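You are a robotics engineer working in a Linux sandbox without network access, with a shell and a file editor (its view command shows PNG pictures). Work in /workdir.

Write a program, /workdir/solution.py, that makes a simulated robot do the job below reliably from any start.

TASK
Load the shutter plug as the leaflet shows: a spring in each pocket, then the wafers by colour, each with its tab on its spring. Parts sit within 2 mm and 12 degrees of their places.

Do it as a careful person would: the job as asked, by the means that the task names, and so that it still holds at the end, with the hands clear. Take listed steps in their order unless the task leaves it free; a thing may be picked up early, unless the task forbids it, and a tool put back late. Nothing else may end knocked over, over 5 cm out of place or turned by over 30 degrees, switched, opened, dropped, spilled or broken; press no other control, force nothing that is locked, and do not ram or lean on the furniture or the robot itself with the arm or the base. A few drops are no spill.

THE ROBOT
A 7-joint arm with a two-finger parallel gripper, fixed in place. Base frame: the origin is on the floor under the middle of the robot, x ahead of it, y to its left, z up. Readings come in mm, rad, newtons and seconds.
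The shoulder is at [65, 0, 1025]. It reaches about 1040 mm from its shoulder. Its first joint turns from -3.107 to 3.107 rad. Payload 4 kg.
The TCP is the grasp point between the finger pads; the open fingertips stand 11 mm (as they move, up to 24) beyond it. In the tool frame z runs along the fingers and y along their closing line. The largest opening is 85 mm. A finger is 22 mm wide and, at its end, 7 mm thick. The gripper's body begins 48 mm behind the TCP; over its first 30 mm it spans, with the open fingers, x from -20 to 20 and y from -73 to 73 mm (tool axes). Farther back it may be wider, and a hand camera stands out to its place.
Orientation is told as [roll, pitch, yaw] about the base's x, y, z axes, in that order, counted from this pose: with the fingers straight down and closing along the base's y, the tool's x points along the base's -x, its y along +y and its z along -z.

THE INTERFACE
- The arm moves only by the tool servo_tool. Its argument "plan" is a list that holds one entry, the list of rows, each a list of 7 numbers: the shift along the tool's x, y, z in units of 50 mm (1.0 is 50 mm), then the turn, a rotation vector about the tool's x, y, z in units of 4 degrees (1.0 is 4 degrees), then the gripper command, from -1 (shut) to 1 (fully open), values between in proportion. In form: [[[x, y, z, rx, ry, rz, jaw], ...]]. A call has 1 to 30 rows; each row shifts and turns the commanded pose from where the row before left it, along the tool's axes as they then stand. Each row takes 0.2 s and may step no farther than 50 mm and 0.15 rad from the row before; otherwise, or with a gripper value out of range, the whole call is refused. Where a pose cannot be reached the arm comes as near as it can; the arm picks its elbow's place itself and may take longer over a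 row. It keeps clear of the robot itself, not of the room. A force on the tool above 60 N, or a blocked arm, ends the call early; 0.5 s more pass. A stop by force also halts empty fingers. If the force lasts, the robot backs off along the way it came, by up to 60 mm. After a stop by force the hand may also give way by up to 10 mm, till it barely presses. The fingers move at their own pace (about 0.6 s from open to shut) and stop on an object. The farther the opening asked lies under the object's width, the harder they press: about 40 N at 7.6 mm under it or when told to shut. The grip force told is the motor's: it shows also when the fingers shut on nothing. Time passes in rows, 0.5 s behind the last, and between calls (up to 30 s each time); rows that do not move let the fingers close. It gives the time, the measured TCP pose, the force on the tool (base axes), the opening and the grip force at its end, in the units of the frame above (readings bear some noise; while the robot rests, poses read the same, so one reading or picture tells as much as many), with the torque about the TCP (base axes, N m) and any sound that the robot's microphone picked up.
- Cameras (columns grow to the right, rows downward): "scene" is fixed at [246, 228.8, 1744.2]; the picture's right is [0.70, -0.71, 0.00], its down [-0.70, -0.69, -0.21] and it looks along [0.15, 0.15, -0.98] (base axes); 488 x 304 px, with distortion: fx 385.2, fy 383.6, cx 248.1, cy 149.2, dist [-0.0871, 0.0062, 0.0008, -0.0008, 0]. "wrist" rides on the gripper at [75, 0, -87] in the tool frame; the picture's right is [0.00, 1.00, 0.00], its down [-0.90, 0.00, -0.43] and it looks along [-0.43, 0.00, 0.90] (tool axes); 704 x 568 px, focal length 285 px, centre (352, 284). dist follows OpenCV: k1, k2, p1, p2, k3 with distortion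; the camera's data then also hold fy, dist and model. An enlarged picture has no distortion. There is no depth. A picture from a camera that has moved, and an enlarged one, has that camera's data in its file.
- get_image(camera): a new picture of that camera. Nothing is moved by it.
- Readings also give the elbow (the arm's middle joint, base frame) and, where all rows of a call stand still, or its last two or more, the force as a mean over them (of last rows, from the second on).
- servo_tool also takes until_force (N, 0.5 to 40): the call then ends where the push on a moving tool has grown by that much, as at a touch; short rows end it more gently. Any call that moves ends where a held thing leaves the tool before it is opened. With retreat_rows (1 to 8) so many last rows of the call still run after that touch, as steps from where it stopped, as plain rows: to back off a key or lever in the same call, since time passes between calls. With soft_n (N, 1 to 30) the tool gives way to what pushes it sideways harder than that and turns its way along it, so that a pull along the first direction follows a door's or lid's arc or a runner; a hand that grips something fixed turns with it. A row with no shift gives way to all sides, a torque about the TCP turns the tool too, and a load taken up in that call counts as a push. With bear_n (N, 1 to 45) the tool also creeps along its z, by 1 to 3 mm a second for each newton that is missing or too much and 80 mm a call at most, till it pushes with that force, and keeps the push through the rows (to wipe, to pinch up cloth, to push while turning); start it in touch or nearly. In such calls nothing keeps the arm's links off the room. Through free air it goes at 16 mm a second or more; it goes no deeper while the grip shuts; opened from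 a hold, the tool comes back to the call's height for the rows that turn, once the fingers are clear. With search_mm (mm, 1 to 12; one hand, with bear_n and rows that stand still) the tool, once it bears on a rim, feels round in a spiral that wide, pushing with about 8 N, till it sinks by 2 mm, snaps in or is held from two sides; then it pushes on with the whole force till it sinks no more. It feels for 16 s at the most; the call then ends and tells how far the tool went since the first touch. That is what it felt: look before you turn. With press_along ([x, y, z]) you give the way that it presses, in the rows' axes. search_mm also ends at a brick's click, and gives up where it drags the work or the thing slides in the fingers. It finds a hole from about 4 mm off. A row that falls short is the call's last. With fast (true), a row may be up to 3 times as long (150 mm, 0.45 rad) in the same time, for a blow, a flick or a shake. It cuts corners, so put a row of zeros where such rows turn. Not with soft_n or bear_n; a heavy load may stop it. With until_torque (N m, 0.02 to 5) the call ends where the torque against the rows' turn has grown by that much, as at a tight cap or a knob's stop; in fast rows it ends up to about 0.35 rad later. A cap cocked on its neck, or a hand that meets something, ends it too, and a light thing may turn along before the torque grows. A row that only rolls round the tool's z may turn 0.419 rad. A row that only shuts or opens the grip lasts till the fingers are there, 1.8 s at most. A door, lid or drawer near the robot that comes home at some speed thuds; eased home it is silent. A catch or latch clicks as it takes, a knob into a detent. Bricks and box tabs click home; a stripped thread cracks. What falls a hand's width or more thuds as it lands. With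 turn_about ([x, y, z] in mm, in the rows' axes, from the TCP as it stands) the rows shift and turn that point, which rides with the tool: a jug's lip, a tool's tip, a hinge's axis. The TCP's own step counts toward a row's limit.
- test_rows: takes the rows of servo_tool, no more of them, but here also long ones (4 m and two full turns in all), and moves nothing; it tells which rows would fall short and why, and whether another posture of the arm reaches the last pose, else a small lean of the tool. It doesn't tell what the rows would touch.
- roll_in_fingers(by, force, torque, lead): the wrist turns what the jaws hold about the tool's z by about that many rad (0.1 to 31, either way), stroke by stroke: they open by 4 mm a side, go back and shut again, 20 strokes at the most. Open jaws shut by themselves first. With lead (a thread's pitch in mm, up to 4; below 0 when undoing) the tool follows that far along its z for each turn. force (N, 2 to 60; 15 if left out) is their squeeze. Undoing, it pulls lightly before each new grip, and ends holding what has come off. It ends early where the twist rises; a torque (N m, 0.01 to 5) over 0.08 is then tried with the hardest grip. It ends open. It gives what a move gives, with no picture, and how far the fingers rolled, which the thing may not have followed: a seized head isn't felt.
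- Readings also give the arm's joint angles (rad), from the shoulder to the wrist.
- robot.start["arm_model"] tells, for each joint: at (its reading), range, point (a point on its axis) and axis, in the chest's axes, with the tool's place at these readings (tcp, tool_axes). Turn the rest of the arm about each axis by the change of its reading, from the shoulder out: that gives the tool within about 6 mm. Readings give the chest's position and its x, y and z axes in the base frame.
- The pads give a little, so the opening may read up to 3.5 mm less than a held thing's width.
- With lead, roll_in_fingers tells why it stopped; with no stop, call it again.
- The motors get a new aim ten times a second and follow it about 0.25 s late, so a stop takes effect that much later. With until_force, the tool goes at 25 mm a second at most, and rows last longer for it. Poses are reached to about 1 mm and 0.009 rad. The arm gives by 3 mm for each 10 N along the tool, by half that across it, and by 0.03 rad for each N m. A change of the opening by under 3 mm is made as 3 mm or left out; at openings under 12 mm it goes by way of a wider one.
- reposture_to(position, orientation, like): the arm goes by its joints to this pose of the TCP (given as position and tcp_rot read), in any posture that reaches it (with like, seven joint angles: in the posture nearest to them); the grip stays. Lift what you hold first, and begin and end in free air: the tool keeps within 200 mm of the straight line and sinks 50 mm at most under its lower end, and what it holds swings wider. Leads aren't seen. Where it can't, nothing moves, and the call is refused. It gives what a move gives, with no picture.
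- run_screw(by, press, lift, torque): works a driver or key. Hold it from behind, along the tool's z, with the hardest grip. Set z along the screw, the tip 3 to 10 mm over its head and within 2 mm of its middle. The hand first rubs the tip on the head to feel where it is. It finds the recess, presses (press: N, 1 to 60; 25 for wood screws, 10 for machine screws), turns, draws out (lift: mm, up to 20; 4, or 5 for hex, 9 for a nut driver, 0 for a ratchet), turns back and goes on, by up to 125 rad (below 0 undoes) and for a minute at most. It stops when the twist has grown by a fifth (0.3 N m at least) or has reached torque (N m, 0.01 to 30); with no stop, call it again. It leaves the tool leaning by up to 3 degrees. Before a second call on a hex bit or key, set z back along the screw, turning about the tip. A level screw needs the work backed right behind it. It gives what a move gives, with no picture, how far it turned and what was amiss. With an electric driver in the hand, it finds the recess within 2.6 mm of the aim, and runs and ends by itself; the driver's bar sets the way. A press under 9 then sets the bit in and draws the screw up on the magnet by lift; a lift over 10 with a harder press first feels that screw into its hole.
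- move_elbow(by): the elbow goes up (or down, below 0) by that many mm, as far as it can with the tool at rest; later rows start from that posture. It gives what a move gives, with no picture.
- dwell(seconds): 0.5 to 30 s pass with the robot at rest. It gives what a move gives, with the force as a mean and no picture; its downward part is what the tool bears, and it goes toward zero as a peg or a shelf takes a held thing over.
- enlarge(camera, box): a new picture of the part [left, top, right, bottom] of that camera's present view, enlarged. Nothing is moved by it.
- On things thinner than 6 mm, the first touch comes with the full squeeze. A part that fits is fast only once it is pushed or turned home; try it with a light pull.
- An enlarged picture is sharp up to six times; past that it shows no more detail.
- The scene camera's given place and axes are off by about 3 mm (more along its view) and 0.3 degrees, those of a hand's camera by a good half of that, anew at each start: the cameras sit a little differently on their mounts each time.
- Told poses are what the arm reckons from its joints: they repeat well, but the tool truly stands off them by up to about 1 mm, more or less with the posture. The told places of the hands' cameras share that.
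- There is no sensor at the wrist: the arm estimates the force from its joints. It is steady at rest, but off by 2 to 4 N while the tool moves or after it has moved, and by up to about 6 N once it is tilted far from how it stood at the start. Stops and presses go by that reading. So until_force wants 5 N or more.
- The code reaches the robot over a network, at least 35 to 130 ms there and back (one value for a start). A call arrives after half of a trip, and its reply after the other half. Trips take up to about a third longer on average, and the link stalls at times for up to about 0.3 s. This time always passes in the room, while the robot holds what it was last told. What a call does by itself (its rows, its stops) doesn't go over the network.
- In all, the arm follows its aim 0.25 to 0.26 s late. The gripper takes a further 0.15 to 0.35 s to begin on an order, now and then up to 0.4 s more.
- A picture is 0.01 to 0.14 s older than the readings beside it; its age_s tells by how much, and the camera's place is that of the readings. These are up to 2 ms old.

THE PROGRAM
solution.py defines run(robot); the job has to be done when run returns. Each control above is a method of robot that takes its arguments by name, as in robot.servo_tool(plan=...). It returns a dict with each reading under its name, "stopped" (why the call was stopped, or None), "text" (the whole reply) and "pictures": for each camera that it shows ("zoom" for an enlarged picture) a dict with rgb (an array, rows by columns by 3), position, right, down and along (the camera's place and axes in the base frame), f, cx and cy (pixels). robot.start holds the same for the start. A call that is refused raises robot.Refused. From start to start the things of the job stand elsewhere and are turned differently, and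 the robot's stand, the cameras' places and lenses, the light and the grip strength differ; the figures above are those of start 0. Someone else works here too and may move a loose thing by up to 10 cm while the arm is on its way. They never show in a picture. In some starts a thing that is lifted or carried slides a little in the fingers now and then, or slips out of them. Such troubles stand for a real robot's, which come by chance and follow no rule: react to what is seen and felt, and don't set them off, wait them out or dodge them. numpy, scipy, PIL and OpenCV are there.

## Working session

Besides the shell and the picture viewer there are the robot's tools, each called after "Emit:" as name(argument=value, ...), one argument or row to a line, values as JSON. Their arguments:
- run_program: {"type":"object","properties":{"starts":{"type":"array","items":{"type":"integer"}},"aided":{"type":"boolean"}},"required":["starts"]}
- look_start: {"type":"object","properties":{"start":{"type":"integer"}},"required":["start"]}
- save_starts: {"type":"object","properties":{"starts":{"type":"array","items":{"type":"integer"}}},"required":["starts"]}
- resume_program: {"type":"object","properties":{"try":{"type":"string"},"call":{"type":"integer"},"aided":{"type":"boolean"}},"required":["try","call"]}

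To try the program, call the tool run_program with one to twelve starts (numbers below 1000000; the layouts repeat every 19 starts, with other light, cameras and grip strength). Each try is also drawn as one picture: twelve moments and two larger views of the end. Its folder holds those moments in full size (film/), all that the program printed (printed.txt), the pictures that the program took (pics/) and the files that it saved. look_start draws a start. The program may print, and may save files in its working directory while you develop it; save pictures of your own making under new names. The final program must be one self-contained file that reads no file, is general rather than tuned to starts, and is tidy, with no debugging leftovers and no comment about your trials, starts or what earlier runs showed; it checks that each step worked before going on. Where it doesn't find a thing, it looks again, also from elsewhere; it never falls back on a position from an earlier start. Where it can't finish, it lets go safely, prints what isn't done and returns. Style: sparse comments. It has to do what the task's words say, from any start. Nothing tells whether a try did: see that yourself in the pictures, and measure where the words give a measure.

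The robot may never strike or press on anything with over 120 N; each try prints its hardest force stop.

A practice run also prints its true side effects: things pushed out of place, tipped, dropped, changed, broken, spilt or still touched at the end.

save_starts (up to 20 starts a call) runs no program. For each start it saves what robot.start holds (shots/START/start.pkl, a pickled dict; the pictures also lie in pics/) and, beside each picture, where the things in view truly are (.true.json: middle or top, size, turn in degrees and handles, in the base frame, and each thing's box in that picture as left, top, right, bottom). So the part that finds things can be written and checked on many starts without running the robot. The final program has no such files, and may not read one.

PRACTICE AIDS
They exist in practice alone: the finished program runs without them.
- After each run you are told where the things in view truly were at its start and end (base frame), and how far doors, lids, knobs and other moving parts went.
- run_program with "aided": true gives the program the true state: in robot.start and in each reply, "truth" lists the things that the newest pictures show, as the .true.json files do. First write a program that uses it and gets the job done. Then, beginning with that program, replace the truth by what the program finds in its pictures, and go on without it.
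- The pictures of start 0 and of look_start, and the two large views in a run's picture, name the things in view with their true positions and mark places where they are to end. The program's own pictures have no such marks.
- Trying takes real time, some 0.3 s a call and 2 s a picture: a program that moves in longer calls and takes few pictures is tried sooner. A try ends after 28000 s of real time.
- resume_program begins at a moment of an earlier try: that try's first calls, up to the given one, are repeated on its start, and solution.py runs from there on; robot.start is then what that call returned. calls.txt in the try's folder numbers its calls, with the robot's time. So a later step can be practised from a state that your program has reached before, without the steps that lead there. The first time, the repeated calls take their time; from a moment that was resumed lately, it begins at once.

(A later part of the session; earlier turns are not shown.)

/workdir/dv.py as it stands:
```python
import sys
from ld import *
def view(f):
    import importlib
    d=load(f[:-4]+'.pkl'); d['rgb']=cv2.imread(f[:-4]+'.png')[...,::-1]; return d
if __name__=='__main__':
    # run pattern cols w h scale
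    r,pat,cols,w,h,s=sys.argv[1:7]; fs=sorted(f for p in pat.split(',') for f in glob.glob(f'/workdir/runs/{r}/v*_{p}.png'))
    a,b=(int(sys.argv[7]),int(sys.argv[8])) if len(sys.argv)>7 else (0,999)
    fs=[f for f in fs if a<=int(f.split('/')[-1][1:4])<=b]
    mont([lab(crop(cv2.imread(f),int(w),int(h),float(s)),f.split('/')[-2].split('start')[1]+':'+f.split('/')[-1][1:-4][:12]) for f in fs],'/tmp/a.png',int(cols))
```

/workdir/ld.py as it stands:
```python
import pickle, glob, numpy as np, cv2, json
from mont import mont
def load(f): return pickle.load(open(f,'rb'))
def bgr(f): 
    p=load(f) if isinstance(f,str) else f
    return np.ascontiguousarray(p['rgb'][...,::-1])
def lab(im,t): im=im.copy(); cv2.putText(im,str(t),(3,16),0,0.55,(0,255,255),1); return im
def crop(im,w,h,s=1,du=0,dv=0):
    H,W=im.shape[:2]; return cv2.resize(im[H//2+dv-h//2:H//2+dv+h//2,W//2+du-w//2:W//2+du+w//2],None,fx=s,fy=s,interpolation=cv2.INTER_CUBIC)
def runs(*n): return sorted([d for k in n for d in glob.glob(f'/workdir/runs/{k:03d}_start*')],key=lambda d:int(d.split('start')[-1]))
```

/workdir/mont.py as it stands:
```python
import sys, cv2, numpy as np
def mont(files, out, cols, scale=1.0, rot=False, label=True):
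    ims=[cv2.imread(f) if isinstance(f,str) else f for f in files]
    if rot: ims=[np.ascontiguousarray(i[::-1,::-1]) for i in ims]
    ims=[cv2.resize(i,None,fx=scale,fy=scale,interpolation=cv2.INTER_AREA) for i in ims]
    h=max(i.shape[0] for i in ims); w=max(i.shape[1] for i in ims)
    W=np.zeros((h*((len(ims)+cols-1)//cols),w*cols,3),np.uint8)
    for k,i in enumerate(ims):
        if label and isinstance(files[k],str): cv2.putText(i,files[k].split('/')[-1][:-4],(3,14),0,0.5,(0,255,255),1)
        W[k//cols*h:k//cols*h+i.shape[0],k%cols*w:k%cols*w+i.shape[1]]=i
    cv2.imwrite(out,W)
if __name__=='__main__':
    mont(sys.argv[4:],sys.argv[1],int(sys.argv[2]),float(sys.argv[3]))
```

```bash
cd /workdir && for s in 1 5 6 9 11 14; do echo "=== $s"; sed -n '/DROPPED/,$p' runs/031_start$s/log.txt | grep -vE "^\s+\[v|^spot|^lower|^touch|^wafer|^side|^rack|^follow" | cut -c1-160 | head -60; done
```

```text
=== 1
DROPPED 0 copper [ 40.03 -31.06  16.08] 44.6
Trying again: dropped on purpose
MISSED dropped on purpose [463.6 372.5 826.6] 0.0 [0.997, 0.81, 0.454, 1.44, -0.393, 0.979, 0.25]
pose [ 24.75 -69.59   1.51] [0.04 0.01 1.  ] 0.8301371817831336 575 copper
shift 2.227832281823794 [-0.63  0.79 -1.29] 14.192704906381405 218.48925571331148
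flat held 14.1 [0.79 1.11 0.02]
set down [0.7  0.52 0.36]
pose [   3.43 -104.77   10.47] [-0.37  0.89  0.27] 0.684873943521896 706 copper
pose [   3.82 -104.87   10.48] [-0.41  0.87  0.27] 0.6416115327489139 68 copper
held [ 3.85 -0.   33.16] 1.9
slot 0 0 0 [-16.71   0.01  17.11]
release [-16.14  -0.56   5.71]
stuck 3.3562136189686953
stuck 3.2563216185997135
stuck 3.4563216185996453
pressed 3.756069619208688
pulled 1.9 0.05617761891164719
set down [ 0.46  0.79 -0.54]
SEATED 0 239.6
pose [  -1.61 -106.61    2.56] [0.33 0.05 0.94] 0.78333083278646 624 copper
pose [  -1.79 -106.75    1.5 ] [0.08 0.06 1.  ] 0.8506217267532288 1199 copper
pose [ -17.59 -107.91    8.27] [ 0.99 -0.14 -0.02] 0.7981678369311456 337 copper
pose [ -17.09 -107.68    7.05] [ 0.98 -0.21 -0.03] 0.8784736360421129 327 copper
held [ 4.82 -0.   33.76] 1.9
DROPPED 1 brass [ 97.96 -79.18  17.24] 288.7
Trying again: dropped on purpose
MISSED dropped on purpose [471.1 294.5 827. ] 0.0 [0.873, 0.723, 0.412, 1.616, -0.354, 0.874, 0.845]
pose [ 98.07 -79.01  30.67] [-0.29 -0.96 -0.01] 0.9112161916743043 373 brass
Traceback (most recent call last):
  File "solution.py", line 1518, in run
    try: _run(robot)
         ~~~~^^^^^^^
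  File "solution.py", line 1463, in run
    job.work()
    ~~~~~~~~^^
  File "solution.py", line 1492, in work
    self.repeat(step, 'wafers')
    ~~~~~~~~~~~^^^^^^^^^^^^^^^^
  File "solution.py", line 1161, in repeat
    if not step():
           ~~~~^^
  File "solution.py", line 1479, in step
    held = self.fetch_wafer(slot)
  File "solution.py", line 1339, in fetch_wafer
    found = self.loose_wafer(self.dismissed[-1], slot)
  File "solution.py", line 1327, in loose_wafer
    self.shift_wafer(things, body, turn, place, heading)
    ~~~~~~~~~~~~~~~~^^^^^^^^^^^^^^^^^^^^^^^^^^^^^^^^^^^^
  File "solution.py", line 1271, in shift_wafer
    depth, tips, width = self.wafer_grip(things, body, yaw, x, k == 2)
                         ~~~~~~~~~~~~~~~^^^^^^^^^^^^^^^^^^^^^^^^^^^^^^
  File "solution.py", line 1257, in wafer_grip
    origin, width = origin + (across.max() + across.min()) / 2 * R[:, 1], np.ptp(across)
                              ~~~~~~~~~~^^
ValueError: zero-size array to reduction operation maximum which has no identity
real time 215.36405611038208
=== 5
DROPPED 0 copper [198.13 -41.8   17.54] 44.2
Trying again: dropped on purpose
MISSED dropped on purpose [671.4 284.3 827.1] 0.0 [0.422, 0.998, 0.019, 0.956, -0.065, 1.094, 0.417]
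pose [221.49 -36.34  23.67] [0.04 1.   0.02] 0.956015221903056 261 copper
pose [169.28 -56.66  23.33] [ 0.16  0.99 -0.05] 0.8985320842682328 68 steel
pose [143.34 -66.94  23.49] [ 0.15  0.99 -0.03] 0.8912107335052271 71 steel
pose [117.77 -78.09  23.26] [ 0.05  1.   -0.01] 0.9848485764222513 301 brass
held [ 4.    0.   33.06] 1.9
slot 0 0 0 [-16.6   -0.    17.99]
release [-16.6   -0.29   5.79]
stuck 3.4524379311392295
stuck 3.6524379311391613
stuck 3.1524379311391613
pressed 4.65238993125115
pulled 1.9 -0.14761006874880422
set down [ 0.87  0.68 -1.75]
SEATED 0 197.4
pose [   1.7  -110.29   11.23] [ 0.03  1.   -0.02] 0.9865949820235469 534 copper
held [ 3.96  0.   33.76] 1.9
DROPPED 1 brass [ 86.36 -88.6   28.72] 237.6
Trying again: dropped on purpose
MISSED dropped on purpose [557.7 332.5 838.5] 0.0 [0.667, 0.805, 0.143, 1.344, -0.124, 0.901, 0.019]
pose [117.33 -77.98  23.24] [ 0.23  0.97 -0.04] 0.9167370274171988 285 brass
Traceback (most recent call last):
  File "solution.py", line 1518, in run
    try: _run(robot)
         ~~~~^^^^^^^
  File "solution.py", line 1463, in run
    job.work()
    ~~~~~~~~^^
  File "solution.py", line 1492, in work
    self.repeat(step, 'wafers')
    ~~~~~~~~~~~^^^^^^^^^^^^^^^^
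  File "solution.py", line 1161, in repeat
    if not step():
           ~~~~^^
  File "solution.py", line 1479, in step
    held = self.fetch_wafer(slot)
  File "solution.py", line 1339, in fetch_wafer
    found = self.loose_wafer(self.dismissed[-1], slot)
  File "solution.py", line 1327, in loose_wafer
    self.shift_wafer(things, body, turn, place, heading)
    ~~~~~~~~~~~~~~~~^^^^^^^^^^^^^^^^^^^^^^^^^^^^^^^^^^^^
  File "solution.py", line 1271, in shift_wafer
    depth, tips, width = self.wafer_grip(things, body, yaw, x, k == 2)
                         ~~~~~~~~~~~~~~~^^^^^^^^^^^^^^^^^^^^^^^^^^^^^^
  File "solution.py", line 1257, in wafer_grip
    origin, width = origin + (across.max() + across.min()) / 2 * R[:, 1], np.ptp(across)
                              ~~~~~~~~~~^^
ValueError: zero-size array to reduction operation maximum which has no identity
real time 181.76793789863586
=== 6
DROPPED 0 copper [ 37.19 -71.81  22.1 ] 48.0
Trying again: dropped on purpose
MISSED dropped on purpose [572.1 275.6 832.9] 0.0 [0.768, 0.88, 0.545, 1.299, -0.468, 1.086, 0.319]
pose [ 35.83 -71.91  11.78] [0.02 1.   0.01] 0.9944555239741473 383 copper
held [ 4.27  0.   34.52] 1.9
slot 0 0 0 [-16.32  -0.18  17.49]
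release [-15.97  -0.11   3.59]
stuck 3.60404718710663
stuck 3.7039871870755405
stuck 3.903987187075586
pressed 4.8037951877155365
pulled 1.9 0.10374718773164204
set down [ 0.39 -0.08 -1.7 ]
SEATED 0 172.4
pose [   1.63 -134.82   23.68] [-0.01  1.    0.08] 0.9800688723419535 262 brass
pose [ 39.65 -22.9    6.76] [0.98 0.05 0.17] 0.5915031706354696 410 steel
pose [  28.56 -142.17   23.59] [0.   1.   0.08] 0.9771470007630356 306 brass
pose [  29.21 -143.31   28.62] [-0.57 -0.81  0.16] 0.6695533332292553 56 steel
pose [  82.42 -156.21   23.6 ] [0.18 0.98 0.06] 0.8255656863201531 56 steel
pose [ 61.65 -81.08   7.97] [-0.98  0.19  0.03] 0.9439968358038614 478 copper
held [ 4.08 -0.   34.2 ] 1.9
DROPPED 1 brass [ 27.72 -79.94  17.49] 248.3
Trying again: dropped on purpose
MISSED dropped on purpose [559.6 278.3 828.2] 0.0 [0.812, 0.88, 0.593, 1.34, -0.511, 1.077, -0.346]
pose [ 26.64 -79.96  11.99] [ 0.    1.   -0.01] 0.998410303845716 396 brass
held [ 4.5  0.  34.6] 1.9
slot 1 0 0 [-9.74  0.41 17.39]
release [-9.8   0.48  4.79]
pressed 0.20404718653060172
SEATED 1 310.7
held [ 4.12  0.   33.39] 1.9
DROPPED 2 steel [  56.74 -145.4    16.59] 343.1
Trying again: dropped on purpose
MISSED dropped on purpose [532.3 206.7 824.9] 0.0 [0.646, 0.688, 0.382, 1.696, -0.396, 0.728, 0.518]
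pose [  28.83 -142.16   23.57] [ 0.06  1.   -0.03] 0.982226033857937 307 brass
pose [  83.56 -156.85   23.88] [ 0.16  0.98 -0.09] 0.8304967792749348 61 steel
pose [  40.93 -218.28    7.21] [1.   0.01 0.03] 0.9023360702698925 124 steel
Traceback (most recent call last):
  File "solution.py", line 1518, in run
    try: _run(robot)
         ~~~~^^^^^^^
  File "solution.py", line 1463, in run
    job.work()
    ~~~~~~~~^^
  File "solution.py", line 1492, in work
    self.repeat(step, 'wafers')
    ~~~~~~~~~~~^^^^^^^^^^^^^^^^
  File "solution.py", line 1161, in repeat
    if not step():
           ~~~~^^
  File "solution.py", line 1479, in step
    held = self.fetch_wafer(slot)
  File "solution.py", line 1339, in fetch_wafer
    found = self.loose_wafer(self.dismissed[-1], slot)
  File "solution.py", line 1327, in loose_wafer
    self.shift_wafer(things, body, turn, place, heading)
    ~~~~~~~~~~~~~~~~^^^^^^^^^^^^^^^^^^^^^^^^^^^^^^^^^^^^
  File "solution.py", line 1271, in shift_wafer
    depth, tips, width = self.wafer_grip(things, body, yaw, x, k == 2)
                         ~~~~~~~~~~~~~~~^^^^^^^^^^^^^^^^^^^^^^^^^^^^^^
=== 9
DROPPED 0 copper [ 50.39 -53.15  18.84] 48.0
Trying again: dropped on purpose
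MISSED dropped on purpose [489.  378.6 828.7] 0.0 [0.897, 0.782, 0.354, 1.466, -0.396, 0.866, 0.737]
pose [ 35.18 -52.74   0.93] [-0.    0.01  1.  ] 0.9613995827297549 778 copper
shift 1.0189949573314152 [ 0.1  -0.14 -0.93] 21.99927017534143 34.509323390549
flat held 21.6 [0.26 0.37 0.13]
   STOP 84.4 stopped in row 11: the held thing left the tool; the commanded pose is now the measured one [389.2, 410.7, 789.3] 16.8
Trying again: stopped in row 11: the held thing left the tool; the commanded pose is now the measured one
MISSED stopped in row 11: the held thing left the tool; the commanded pose is now the measured one [389.2 410.7 789.3] 16.8 [0.738, 0.824, -0.265, 1.531, 0.267,
pose [ -37.82 -109.02    1.04] [-0.06  0.01  1.  ] 0.9307558534809615 594 copper
corner [0.22 0.01 0.35]
corner held 11.2
set down [0.27 0.01 0.53]
pose [ -38.77 -109.51   11.37] [0.04 1.   0.03] 0.9761087391888259 450 copper
held [ 4.46  0.   34.17] 2.0
slot 0 0 0 [-16.17  -0.08  17.46]
release [-16.31  -0.08   4.66]
pressed 0.029632694099746004
SEATED 0 188.3
held [ 4.27 -0.   33.52] 2.0
DROPPED 1 brass [  39.29 -109.35   21.29] 225.4
Trying again: dropped on purpose
MISSED dropped on purpose [439.1 350.  830.6] 0.0 [0.979, 0.677, 0.365, 1.689, -0.344, 0.733, 0.237]
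pose [  59.74 -111.63   23.11] [0.05 1.   0.01] 0.9797307136930771 280 brass
pose [ 34.6  -78.1   11.03] [ 0.02 -1.   -0.02] 0.9961410833621005 441 brass
Traceback (most recent call last):
  File "solution.py", line 1518, in run
    try: _run(robot)
         ~~~~^^^^^^^
  File "solution.py", line 1463, in run
    job.work()
    ~~~~~~~~^^
  File "solution.py", line 1492, in work
    self.repeat(step, 'wafers')
    ~~~~~~~~~~~^^^^^^^^^^^^^^^^
  File "solution.py", line 1161, in repeat
    if not step():
           ~~~~^^
  File "solution.py", line 1479, in step
    held = self.fetch_wafer(slot)
  File "solution.py", line 1339, in fetch_wafer
    found = self.loose_wafer(self.dismissed[-1], slot)
  File "solution.py", line 1327, in loose_wafer
    self.shift_wafer(things, body, turn, place, heading)
    ~~~~~~~~~~~~~~~~^^^^^^^^^^^^^^^^^^^^^^^^^^^^^^^^^^^^
  File "solution.py", line 1271, in shift_wafer
    depth, tips, width = self.wafer_grip(things, body, yaw, x, k == 2)
                         ~~~~~~~~~~~~~~~^^^^^^^^^^^^^^^^^^^^^^^^^^^^^^
  File "solution.py", line 1257, in wafer_grip
    origin, width = origin + (across.max() + across.min()) / 2 * R[:, 1], np.ptp(across)
                              ~~~~~~~~~~^^
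ValueError: zero-size array to reduction operation maximum which has no identity
real time 157.66386246681213
=== 11
DROPPED 0 copper [ 224.07 -128.84   23.33] 61.8
Trying again: dropped on purpose
MISSED dropped on purpose [492.7 136.2 833.2] 0.0 [0.49, 0.607, 0.279, 1.796, -0.229, 0.77, 1.656]
pose [ 233.73 -119.31   18.38] [ 0.24 -0.03 -0.97] 0.8522331754425079 322 copper
shift -0.5795150395292694 [-0.    0.97  0.53] 13.883069287895605 0.0011188152554240105
Trying again: the fingers have no room at the wafer
MISSED the fingers have no room at the wafer [ 356.4  320.3 1041.3] 14.1 [1.223, 0.337, 0.569, 1.508, -0.183, 1.349, 0.147]
held [ 3.7  -0.   34.19] 1.9
slot 0 0 0 [-16.27  -0.2   17.88]
release [-16.42  -0.34   4.68]
stuck 3.479812218872212
stuck 3.5798122188722346
stuck 3.479860218760223
pressed 4.679860218760268
pulled 1.9 -0.22007978142482898
set down [ 0.37  0.55 -2.12]
SEATED 0 194.9
pose [   2.24 -109.33   10.67] [-0.    1.   -0.02] 0.9550202321010415 403 copper
held [ 4.34 -0.   33.61] 1.9
DROPPED 1 brass [ 90.34 -68.92  23.62] 232.9
Trying again: dropped on purpose
MISSED dropped on purpose [432.2 272.3 833.8] 0.0 [1.049, 0.618, 0.609, 1.89, -0.555, 0.689, 0.447]
pose [ 94.01 -50.78   5.5 ] [ 1.   -0.01 -0.03] 0.9872578942729643 429 brass
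Traceback (most recent call last):
  File "solution.py", line 1518, in run
    try: _run(robot)
         ~~~~^^^^^^^
  File "solution.py", line 1463, in run
    job.work()
    ~~~~~~~~^^
  File "solution.py", line 1492, in work
    self.repeat(step, 'wafers')
    ~~~~~~~~~~~^^^^^^^^^^^^^^^^
  File "solution.py", line 1161, in repeat
    if not step():
           ~~~~^^
  File "solution.py", line 1479, in step
    held = self.fetch_wafer(slot)
  File "solution.py", line 1339, in fetch_wafer
    found = self.loose_wafer(self.dismissed[-1], slot)
  File "solution.py", line 1327, in loose_wafer
    self.shift_wafer(things, body, turn, place, heading)
    ~~~~~~~~~~~~~~~~^^^^^^^^^^^^^^^^^^^^^^^^^^^^^^^^^^^^
  File "solution.py", line 1271, in shift_wafer
    depth, tips, width = self.wafer_grip(things, body, yaw, x, k == 2)
                         ~~~~~~~~~~~~~~~^^^^^^^^^^^^^^^^^^^^^^^^^^^^^^
  File "solution.py", line 1257, in wafer_grip
    origin, width = origin + (across.max() + across.min()) / 2 * R[:, 1], np.ptp(across)
                              ~~~~~~~~~~^^
ValueError: zero-size array to reduction operation maximum which has no identity
real time 179.01723837852478
=== 14
DROPPED 0 copper [118.06 -99.59  24.99] 48.0
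Trying again: dropped on purpose
MISSED dropped on purpose [470.7 192.8 833.6] 0.0 [0.531, 0.576, 0.222, 1.859, -0.33, 0.689, 1.223]
pose [  93.12 -102.81   23.81] [ 0.15  0.99 -0.05] 0.8911943017104983 61 steel
pose [147.23 -88.22  23.67] [ 0.06  1.   -0.  ] 0.9665606243730248 267 copper
pose [111.97 -61.75   1.43] [ 0.01  0.03 -1.  ] 0.9260235216245115 605 copper
shift 2.4467187661122125 [-0.24  4.12 -1.23] 14.200556074183634 259.1520533518802
flat held 13.9 [ 0.99  0.42 -0.17]
set down [ 0.09 -0.22  0.04]
pose [ -59.58 -108.07    1.97] [ 0.06 -0.08 -0.99] 0.8052853680802927 321 copper
corner [-0.25 -0.52  0.07]
corner held 11.2
   STOP 146.8 stopped in row 5: the held thing left the tool; the commanded pose is now the measured one [337.5, 321.9, 786.5] 5.6
Trying again: stopped in row 5: the held thing left the tool; the commanded pose is now the measured one
MISSED stopped in row 5: the held thing left the tool; the commanded pose is now the measured one [337.5 321.9 786.5] 5.6 [1.435, 0.824, 0.33, 1.792, 0.387, 0.8
pose [ -56.25 -102.8    10.34] [ 0.52  0.79 -0.33] 0.6674408263352023 35 copper
pose [ -60.23 -105.16    1.14] [ 0.08 -0.02 -1.  ] 0.7926544317388927 24 copper
corner [ 0.02  0.19 -0.02]
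corner held 11.2
set down [ 0.94 -0.17 -0.09]
pose [ -58.92 -108.96   11.76] [ 0.01  1.   -0.03] 0.9545521686060056 366 copper
held [ 4.51 -0.   34.1 ] 1.9
slot 0 0 0 [-16.32  -0.44  17.92]
release [-16.04  -0.02   4.52]
pressed 0.039080673276544076
SEATED 0 268.1
held [ 3.74 -0.   33.74] 1.9
DROPPED 1 brass [  10.56 -128.02   29.06] 306.9
Trying again: dropped on purpose
MISSED dropped on purpose [375.6 248.3 838.4] 0.0 [0.021, 0.653, -0.843, 1.995, 0.635, 0.707, 0.361]
pose [  39.21 -118.85   23.57] [ 0.04  1.   -0.04] 0.9821543497285167 284 brass
pose [-12.35 -84.57   7.68] [-0.98  0.19 -0.05] 0.9917714543619434 422 brass
Traceback (most recent call last):
  File "solution.py", line 1518, in run
    try: _run(robot)
         ~~~~^^^^^^^
  File "solution.py", line 1463, in run
    job.work()
    ~~~~~~~~^^
  File "solution.py", line 1492, in work
    self.repeat(step, 'wafers')
    ~~~~~~~~~~~^^^^^^^^^^^^^^^^
  File "solution.py", line 1161, in repeat
    if not step():
           ~~~~^^
  File "solution.py", line 1479, in step
    held = self.fetch_wafer(slot)
  File "solution.py", line 1339, in fetch_wafer
    found = self.loose_wafer(self.dismissed[-1], slot)
  File "solution.py", line 1327, in loose_wafer
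    self.shift_wafer(things, body, turn, place, heading)
    ~~~~~~~~~~~~~~~~^^^^^^^^^^^^^^^^^^^^^^^^^^^^^^^^^^^^
  File "solution.py", line 1271, in shift_wafer
    depth, tips, width = self.wafer_grip(things, body, yaw, x, k == 2)
                         ~~~~~~~~~~~~~~~^^^^^^^^^^^^^^^^^^^^^^^^^^^^^^
  File "solution.py", line 1257, in wafer_grip
    origin, width = origin + (across.max() + across.min()) / 2 * R[:, 1], np.ptp(across)
                              ~~~~~~~~~~^^
```

```bash
cd /workdir && python3 dv.py '031_start[1569]' wheld,wrel,wcheck 6 500 500 0.6; grep -A22 "^slot 0" runs/031_start5/log.txt | cut -c1-150
```

```text
slot 0 0 0 [-16.6   -0.    17.99]
lower 4 -0.4 [551.2 468.4 823.3] [-0.5, -0.6, -0.6]
lower 3 -0.4 [551.  468.1 820.3] [-0.1, -0.5, -0.4]
lower 3 -0.2 [551.1 468.1 817.5] [0.1, -0.6, -0.5]
lower 2 0.0 [551.3 468.  815.5] [0.0, -0.8, -0.7]
release [-16.6   -0.29   5.79]
      [v036_wrel t=123.4]
      [v037_wcheck t=127.3]
lower 3 0.2 [551.5 467.8 828.6] [0.9, -0.5, -0.5]
lower 3 0.3 [551.8 467.7 825.7] [1.3, -0.2, -1.1]
lower 3 0.1 [551.6 467.8 822.5] [1.1, -0.3, -0.8]
lower 3 0.2 [551.8 468.  819.6] [0.9, 0.0, -0.2]
lower 3 0.8 [552.  467.9 817.2] [1.0, 0.0, 0.6]
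lower 1 1.7 [552.2 468.1 817.1] [0.5, -0.5, 2.6]
stuck 3.4524379311392295
lower 3 2.5 [551.9 468.  817.3] [0.5, -0.2, 1.8]
stuck 3.6524379311391613
lower 3 1.9 [551.7 468.3 816.8] [0.4, 0.1, 1.8]
stuck 3.1524379311391613
pressed 4.65238993125115
      [v038_over t=146.2]
touch -0.6 [554.5 471.  831.6] [0.5, 0.0, 0.1]
touch -0.5 [554.8 471.1 829.7] [0.6, 0.4, 0.4]
```

View /tmp/a.png

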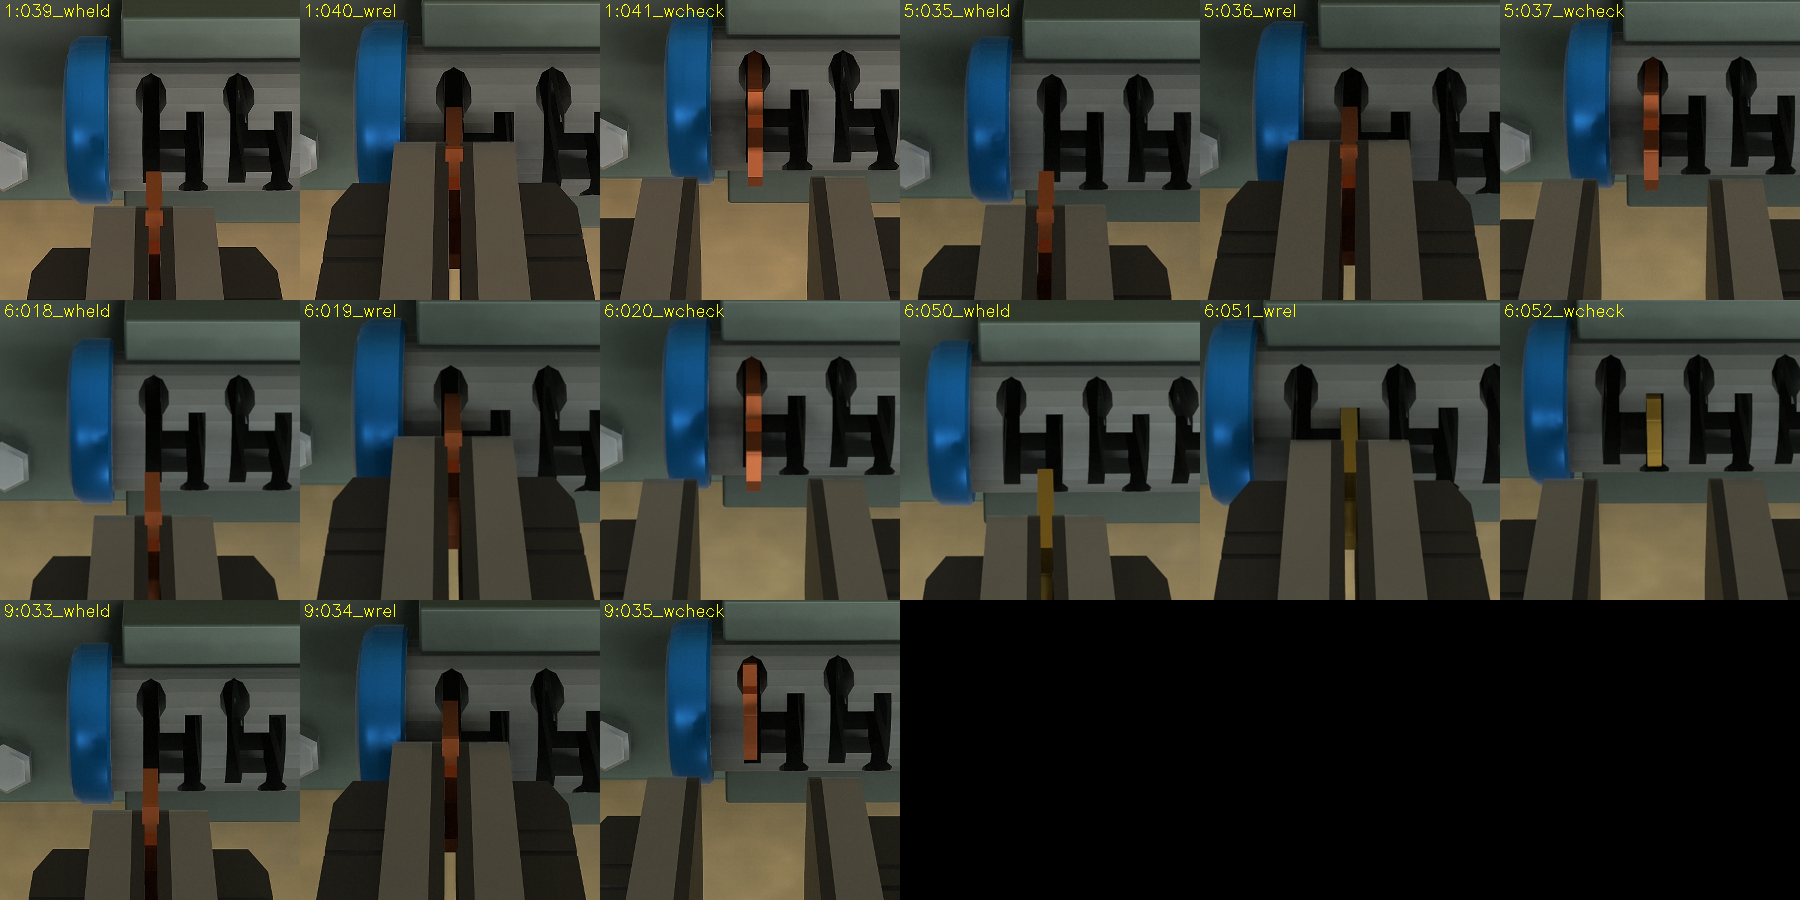

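```bash
cd /workdir && sed -n '/def fetch_wafer/,/def work/p' src_026/d_job.py; for r in 024 025 026 027 028; do echo "## $r"; for d in runs/${r}_start*; do echo -n "${d##*_} "; awk '/^wafer|^side/{w=1} w&&/^release/{gsub(/[][]/," "); printf "(%s %s %s) ",$2,$3,$4} w&&/^stuck/{printf "S "} w&&/^pressed/{printf "p%.1f ",$2}' $d/log.txt; echo; done; done 2>/dev/null | cut -c1-230
```

```text
    def fetch_wafer(self, slot):
        """Takes up the slot's wafer deep by its faces; gives the place of its lower end in the tool."""
        arm, offset = self.arm, np.array([4.0, 0, TIP - 12])
        top, yaw = self.find_wafer(CODE[slot], side_of(slot))
        self.move(top + 21 * UP, offset, yaw)
        tag('pre')  #D
        seen, share = wafer_from_side(arm.look(top), top, arm.R, 24)
        log('side', (seen - top) @ arm.R, share)  #D
        if share < 0.5 or np.linalg.norm(seen - top) > 1.8:
            self.rack = None
            raise Missed('the wafer is not where it was')
        arm.align(offset, seen + 16 * UP)
        if not arm.lower(8, 8):
            raise Missed('something is in the way of the fingers')
        held = self.held = arm.R.T @ (seen - 22 * UP - arm.p) * [1, 0, 1]
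        arm.grip(0)
        log('held', held, arm.gap)  #D
        self.check_hold(2.0)
        arm.shift(0, 0, -15, 3, 0)
        return held

    def seat_wafer(self, slot, held):
        """Sets the wafer's end into its slot, as far as the fingers clear the others, and lets it down."""
        arm = self.arm
        goal = lambda: self.place((slot - 2.5) * PITCH, 0, 17.5)
        self.move(goal() + 8 * UP, held, self.yaw - 90)
        self.check_hold(2.0)
        tag('wheld')  #D
        self.follow_plug(arm.look(self.place((slot - 2.5) * PITCH, 0, 10)), range(slot, 6))
        for across, along in ((0, 0), (0.6, 0), (-0.6, 0), (0, 0.5), (0, -0.5), (1.2, 0), (-1.2, 0)):
            arm.align(held + [across, along, 0], goal())
            log('slot', slot, across, along, (arm.at(held) - self.plug) @ rz(self.yaw))  #D
            if arm.lower(4, 3, 3, 3):
                log('release', (arm.at(held) - self.plug) @ rz(self.yaw))  #D
                tag('wrel'); arm.look(self.place((slot - 2.5) * PITCH, 0, 10))  #D
                arm.grip(AJAR)
                arm.shift(0, 0, -16, 4)
                return self.press_down()
            log('blocked at', (arm.at(held) - self.plug) @ rz(self.yaw))  #D
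            arm.shift(0, 0, -round((goal()[2] - arm.at(held)[2]) + 2))
            tag('wblock'); arm.look(self.place((slot - 2.5) * PITCH, 0, 10))  #D
            self.check_hold(2.0)
        raise Missed('the wafer does not go into its slot')

    def press_down(self):
        """Brings the shut fingertips down to where the top of a seated wafer is, in case it has stuck on its way."""
        arm = self.arm
        tag('wcheck'); arm.look(arm.at([4, 0, 40]))  #D
        arm.grip(0)
        gap = lambda: arm.at([0, 0, TIP])[2] - self.plug[2] - WAFER_SEAT
        for _ in range(3):
            way = int(round(gap() - 0.5))
            if way < 1 or arm.lower(*[3] * (way // 3), *[1] * (way % 3)):
                break
            log('stuck', gap())  #D
            arm.shift(0, 0, -3)
        log('pressed', gap())  #D
        stuck = gap() > 1.6
        arm.shift(0, 0, -20, 5, 0)
        if stuck:
            raise Unfinished('a wafer sticks in its slot')

    def slots(self):
        """For each slot, whether a wafer's tab lies on its spring."""
        tag('slots')  #D
        self.arm.jaw = jaw_for(AJAR)
        view = self.look_down(self.place(0, 0, 9), CLOSE_LOOK, self.yaw - 90, 140)
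        shine = tab_shine(view, [self.place((slot - 2.5) * PITCH, side_of(slot) * POCKET_Y, 7.5) for slot in range(6)])
        log('tabs', np.array(shine))  #D
        return [value > 0.8 for value in shine]

    def load_wafers(self):
        self.measure_plug(self.yaw - 90, 20)
        for _ in range(20):
            try:
                filled = self.slots()
                if all(filled):
                    return
                slot = filled.index(False)
                self.seat_wafer(slot, self.fetch_wafer(slot))
            except Missed as miss:
                self.recover(miss)
                self.rack, self.metals = None, {}
        raise Unfinished('not all wafers are in their slots')

    def work(self):
## 024
start0 (-16.14 0.1 4.3) (-9.31 -0.07 4.2) (-3.01 0.23 4.27) (3.23 -0.87 4.71) (9.48 0.12 4.48) (16.21 0.18 4.59) 
start10 
start12 
start2 
start4 (-16.14 -0.32 4.6) (-9.27 -0.11 4.68) (-3.25 0.07 4.) (3.32 -0.07 4.12) (9.74 -0.23 4.39) (16.28 0.12 4.77) 
start7 (-15.91 0.23 4.49) (-9.43 -0.14 5.07) (-2.95 0.69 4.6) (3.41 0.11 4.91) (9.17 0.26 4.08) (16.2 0.25 3.79) 
## 025
start0 
start7 
## 026
start10 
start11 
start13 (-15.96 0.23 4.89) p1.0 (-9.8 -0.24 4.58) p0.7 (-3.25 0.57 5.1) S S S p10.2 
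start14 
start16 (-16.83 -0.38 4.79) p0.8 (-9.38 0.02 4.4) p0.9 (-3.33 -0.09 5.39) p0.4 (3.01 -0.79 4.28) p0.9 (9.33 0.01 4.68) p-0.2 (16.24 0.29 4.3) p0.9 
start2 (-16.44 -0.07 4.37) p0.9 (-9.77 -0.06 4.69) p0.5 (-3.29 0.8 5.38) p0.8 (3.27 0.58 4.48) p1.7 
start5 (-16.38 0.3 5.59) p0.4 (-9.74 0.72 4.18) p1.1 (-3.42 0.25 4.78) p0.8 (3.15 0.86 4.39) p0.5 (9.76 0.08 4.18) S S p0.1 (16.04 0.42 4.58) p0.4 
start8 (-16.1 -0.41 4.38) p1.4 (-9.48 0.12 5.12) p-0.2 (-3.06 0.46 5.1) p0.3 (3.53 -0.72 4.69) p0.6 (9.86 -0.04 4.78) p0.9 (16.62 0.21 4.37) p0.5 
## 027
start1 
start10 
start14 
start16 
## 028
start1 (-15.96 0.3 2.98) p-2.1 
start10 (-16.01 -0.3 2.29) p-1.1 
start11 (-16.36 -0.07 2.4) p-0.8 
start12 (-16.04 -0.12 2.09) p-2.4 
start13 (-16.1 -0.51 2.2) p-0.6 
start14 (-15.79 0.52 2.) p3.8 S p1.5 
start15 (-16.63 -0.11 4.2) p-0.8 
start17 (-16.44 0.12 2.19) p-0.7 
start2 (-16.19 0.3 2.69) p-2.4 
start3 (-16.19 -0.29 2.8) p-2.4 
start6 (-15.85 0.24 3.81) p-0.8 
start9 (-16.19 0.21 2.59) p-0.6 (-9.76 0.44 3.89) p-0.6 
```

```bash
cd /workdir && ls runs/02[2468]_start*/v*_wheld.png | wc -l; python3 - <<'E'
import glob,cv2
from ld import *
fs=sorted(glob.glob('runs/02[2468]_start*/v*_wheld.png'))
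ims=[]
for f in fs:
    im=cv2.imread(f); h,w=im.shape[:2]
    ims.append(lab(cv2.resize(im[h//2+20:h,w//2-90:w//2+90],None,fx=.75,fy=.75),f[5:8]+f.split('start')[1][:7]))
mont(ims,'/tmp/a.png',13)
E
grep -l "left the tool" runs/02*_start*/log.txt | while read f; do echo $f; grep -B6 "STOP" $f | grep -E "^held|STOP|^side|^grip" | cut -c1-170; done
```

```text
56
runs/020_start10/log.txt
held [ 6.08  0.   40.95] 2.0
   STOP 366.4 stopped in row 26: the held thing left the tool; the commanded pose is now the measured one [485.7, 389.4, 871.1] 0.0
held [ 5.84 -0.   41.25] 2.0
   STOP 428.9 stopped in row 5: the held thing left the tool; the commanded pose is now the measured one [630.7, 250.2, 809.6] 0.0
held [ 5.82 -0.   40.26] 2.0
   STOP 445.9 stopped in row 5: the held thing left the tool; the commanded pose is now the measured one [650.6, 230.7, 806.8] 0.0
held [ 5.95 -0.   40.71] 2.0
   STOP 504.2 stopped in row 8: the held thing left the tool; the commanded pose is now the measured one [487.8, 386.0, 839.4] 0.0
runs/021_start10/log.txt
   STOP 110.8 stopped in row 12: the held thing left the tool; the commanded pose is now the measured one [596.9, 290.3, 871.3] 0.0
   STOP 134.2 stopped in row 8: the held thing left the tool; the commanded pose is now the measured one [580.6, 302.0, 871.4] 0.0
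runs/021_start8/log.txt
   STOP 409.1 stopped in row 8: the held thing left the tool; the commanded pose is now the measured one [619.1, 307.9, 810.8] 0.0
runs/023_start10/log.txt
   STOP 464.5 stopped in row 21: the held thing left the tool; the commanded pose is now the measured one [690.7, 187.2, 828.8] 0.0
runs/023_start13/log.txt
   STOP 401.5 stopped in row 3: the held thing left the tool; the commanded pose is now the measured one [573.0, 207.2, 828.1] 0.0
runs/023_start8/log.txt
   STOP 88.1 stopped in row 4: the held thing left the tool; the commanded pose is now the measured one [453.6, 212.0, 830.6] 0.0
   STOP 313.8 stopped in row 20: the held thing left the tool; the commanded pose is now the measured one [544.8, 243.2, 829.4] 0.0
runs/024_start10/log.txt
grip 4 -44.81592893998841
side [ 0.68  0.   -0.  ] 0.35410726
held [ 7.43  0.   29.74] 4.0
   STOP 234.1 stopped in row 3: the held thing left the tool; the commanded pose is now the measured one [368.3, 349.0, 841.7] 0.0
runs/024_start2/log.txt
grip 4 -45.03347440381002
side [-0.28 -0.4   0.  ] 0.13181496
held [ 6.84  0.   29.92] 4.0
   STOP 257.9 stopped in row 1: the held thing left the tool; the commanded pose is now the measured one [337.0, 514.3, 805.1] 0.0
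runs/025_start0/log.txt
   STOP 392.7 stopped in row 8: the held thing left the tool; the commanded pose is now the measured one [388.3, 361.3, 790.5] 0.0
runs/026_start10/log.txt
grip 4 -44.818732557007635 0.0
held [ 7.3   0.   30.65] 4.0
   STOP 194.8 stopped in row 5: the held thing left the tool; the commanded pose is now the measured one [307.8, 464.9, 841.8] 0.0
runs/026_start16/log.txt
   STOP 378.0 stopped in row 9: the arm was blocked (arm near the robot's body); the commanded pose is now the measured one [98.9, 406.3, 905.0] 14.1
   STOP 512.1 stopped in row 10: the held thing left the tool; the commanded pose is now the measured one [427.3, 322.6, 790.7] 0.0
runs/027_start1/log.txt
grip 4 -44.80530881786383 0.0
held [ 7.37  0.   30.5 ] 4.1
   STOP 371.9 stopped in row 12: the held thing left the tool; the commanded pose is now the measured one [295.1, 427.6, 1041.3] 0.0
runs/028_start1/log.txt
grip 4 -44.77422819305383 0.0
held [ 7.82 -0.   30.08] 4.1
   STOP 217.3 stopped in row 1: the held thing left the tool; the commanded pose is now the measured one [341.3, 438.4, 792.5] 0.0
   STOP 305.8 stopped in row 16: the held thing left the tool; the commanded pose is now the measured one [383.5, 363.3, 870.2] 5.5
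   STOP 395.5 stopped in row 7: the held thing left the tool; the commanded pose is now the measured one [368.8, 358.9, 782.8] 0.0
runs/028_start10/log.txt
grip 4 -44.77318223781458 0.0
held [ 7.5   0.   30.94] 4.0
   STOP 263.9 stopped in row 4: the held thing left the tool; the commanded pose is now the measured one [322.2, 396.7, 841.1] 0.0
runs/028_start13/log.txt
grip 4 -45.02338479719469 0.0
held [ 7.65  0.   29.81] 4.1
   STOP 174.6 stopped in row 7: the held thing left the tool; the commanded pose is now the measured one [320.1, 427.0, 839.6] 0.0
runs/028_start15/log.txt
side [ 0.07 -0.07 -0.  ] 0.7619047619047619
held [ 3.92 -0.   34.11] 2.0
   STOP 332.8 stopped in row 5: the held thing left the tool; the commanded pose is now the measured one [467.5, 139.4, 801.3] 0.0
runs/028_start17/log.txt
side [-0.13  0.    0.  ] 0.9642857142857143
held [ 4.2  -0.   33.84] 1.9
   STOP 324.3 stopped in row 4: the held thing left the tool; the commanded pose is now the measured one [694.7, 281.3, 870.8] 0.0
runs/028_start3/log.txt
grip 4 -45.01151407658156 0.0
held [ 7.35 -0.   30.44] 4.0
   STOP 176.4 stopped in row 3: the held thing left the tool; the commanded pose is now the measured one [361.9, 556.8, 786.3] 0.0
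runs/029_start16/log.txt
side [ 0.25  0.06 -0.  ] 0.8214285714285714
held [ 3.67  0.   33.25] 1.9
   STOP 150.9 stopped in row 18: the held thing left the tool; the commanded pose is now the measured one [437.6, 369.0, 840.2] 0.0
runs/029_start4/log.txt
side [ 0.9  -0.12 -0.  ] 0.7857142857142857
held [ 4.68  0.   34.45] 2.0
   STOP 76.2 stopped in row 1: the held thing left the tool; the commanded pose is now the measured one [394.0, 247.4, 805.9] 0.0
```

View /tmp/a.png

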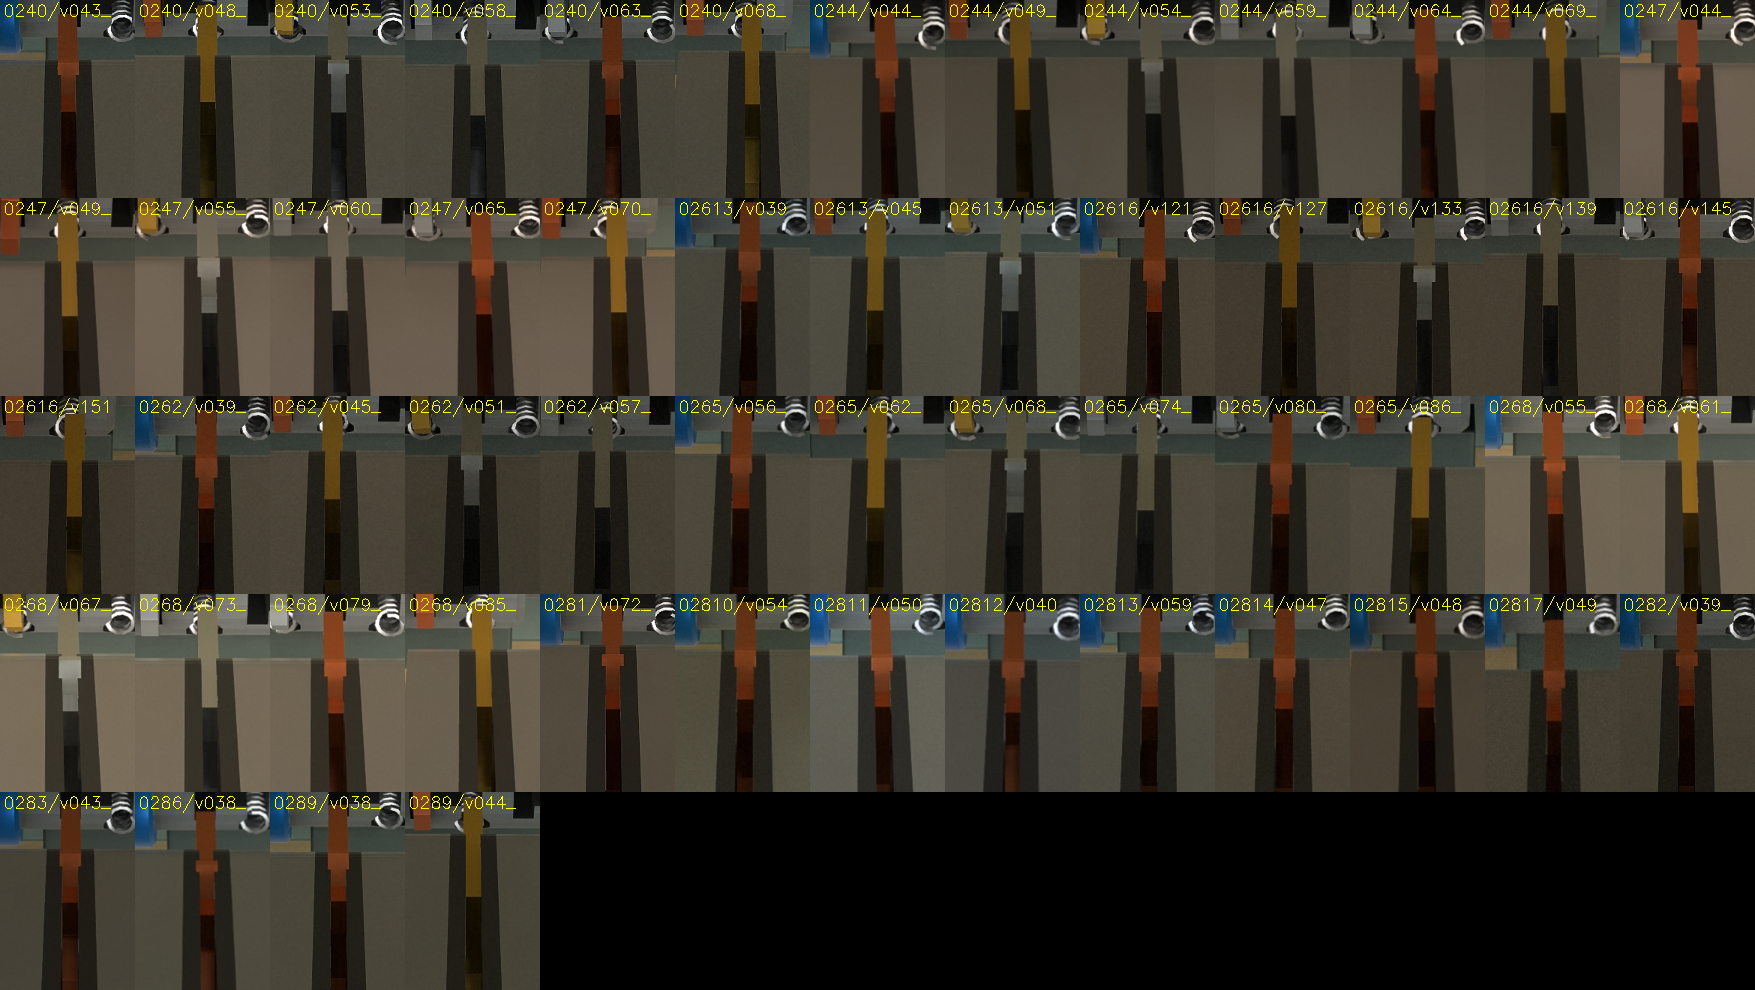

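```bash
cd /workdir && grep -B4 "^pose" runs/031_start1/log.txt | head -40 | cut -c1-120; python3 dv.py '031_start1' three,flat,down 6 704 568 0.45 10 30; cp /tmp/a.png /tmp/b.png;  python3 dv.py '031_start14' three,flat,down,corner,missed 6 704 568 0.45 20 50
```

```text
spot [-29.18 -11.01 -28.  ]
      [v015_three t=51.9]
      [v016_three t=53.7]
      [v017_three t=55.8]
pose [ 24.75 -69.59   1.51] [0.04 0.01 1.  ] 0.8301371817831336 575 copper
--
set down [0.7  0.52 0.36]
      [v021_three t=97.1]
      [v022_three t=98.8]
      [v023_three t=100.9]
pose [   3.43 -104.77   10.47] [-0.37  0.89  0.27] 0.684873943521896 706 copper
--
spot [ -10.25 -103.18  -28.  ]
      [v025_three t=106.2]
      [v026_three t=107.8]
      [v027_three t=109.9]
pose [   3.82 -104.87   10.48] [-0.41  0.87  0.27] 0.6416115327489139 68 copper
--
SEATED 0 239.6
      [v045_three t=242.1]
      [v046_three t=243.8]
      [v047_three t=245.9]
pose [  -1.61 -106.61    2.56] [0.33 0.05 0.94] 0.78333083278646 624 copper
      [v048_three t=248.3]
      [v049_three t=250.0]
      [v050_three t=252.1]
pose [  -1.79 -106.75    1.5 ] [0.08 0.06 1.  ] 0.8506217267532288 1199 copper
pose [ -17.59 -107.91    8.27] [ 0.99 -0.14 -0.02] 0.7981678369311456 337 copper
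      [v051_three t=255.4]
      [v052_three t=257.0]
      [v053_three t=259.1]
pose [ -17.09 -107.68    7.05] [ 0.98 -0.21 -0.03] 0.8784736360421129 327 copper
--
spot [ 97.74 -78.59 -28.  ]
      [v058_three t=295.9]
      [v059_three t=297.6]
      [v060_three t=299.7]
pose [ 98.07 -79.01  30.67] [-0.29 -0.96 -0.01] 0.9112161916743043 373 brass
```

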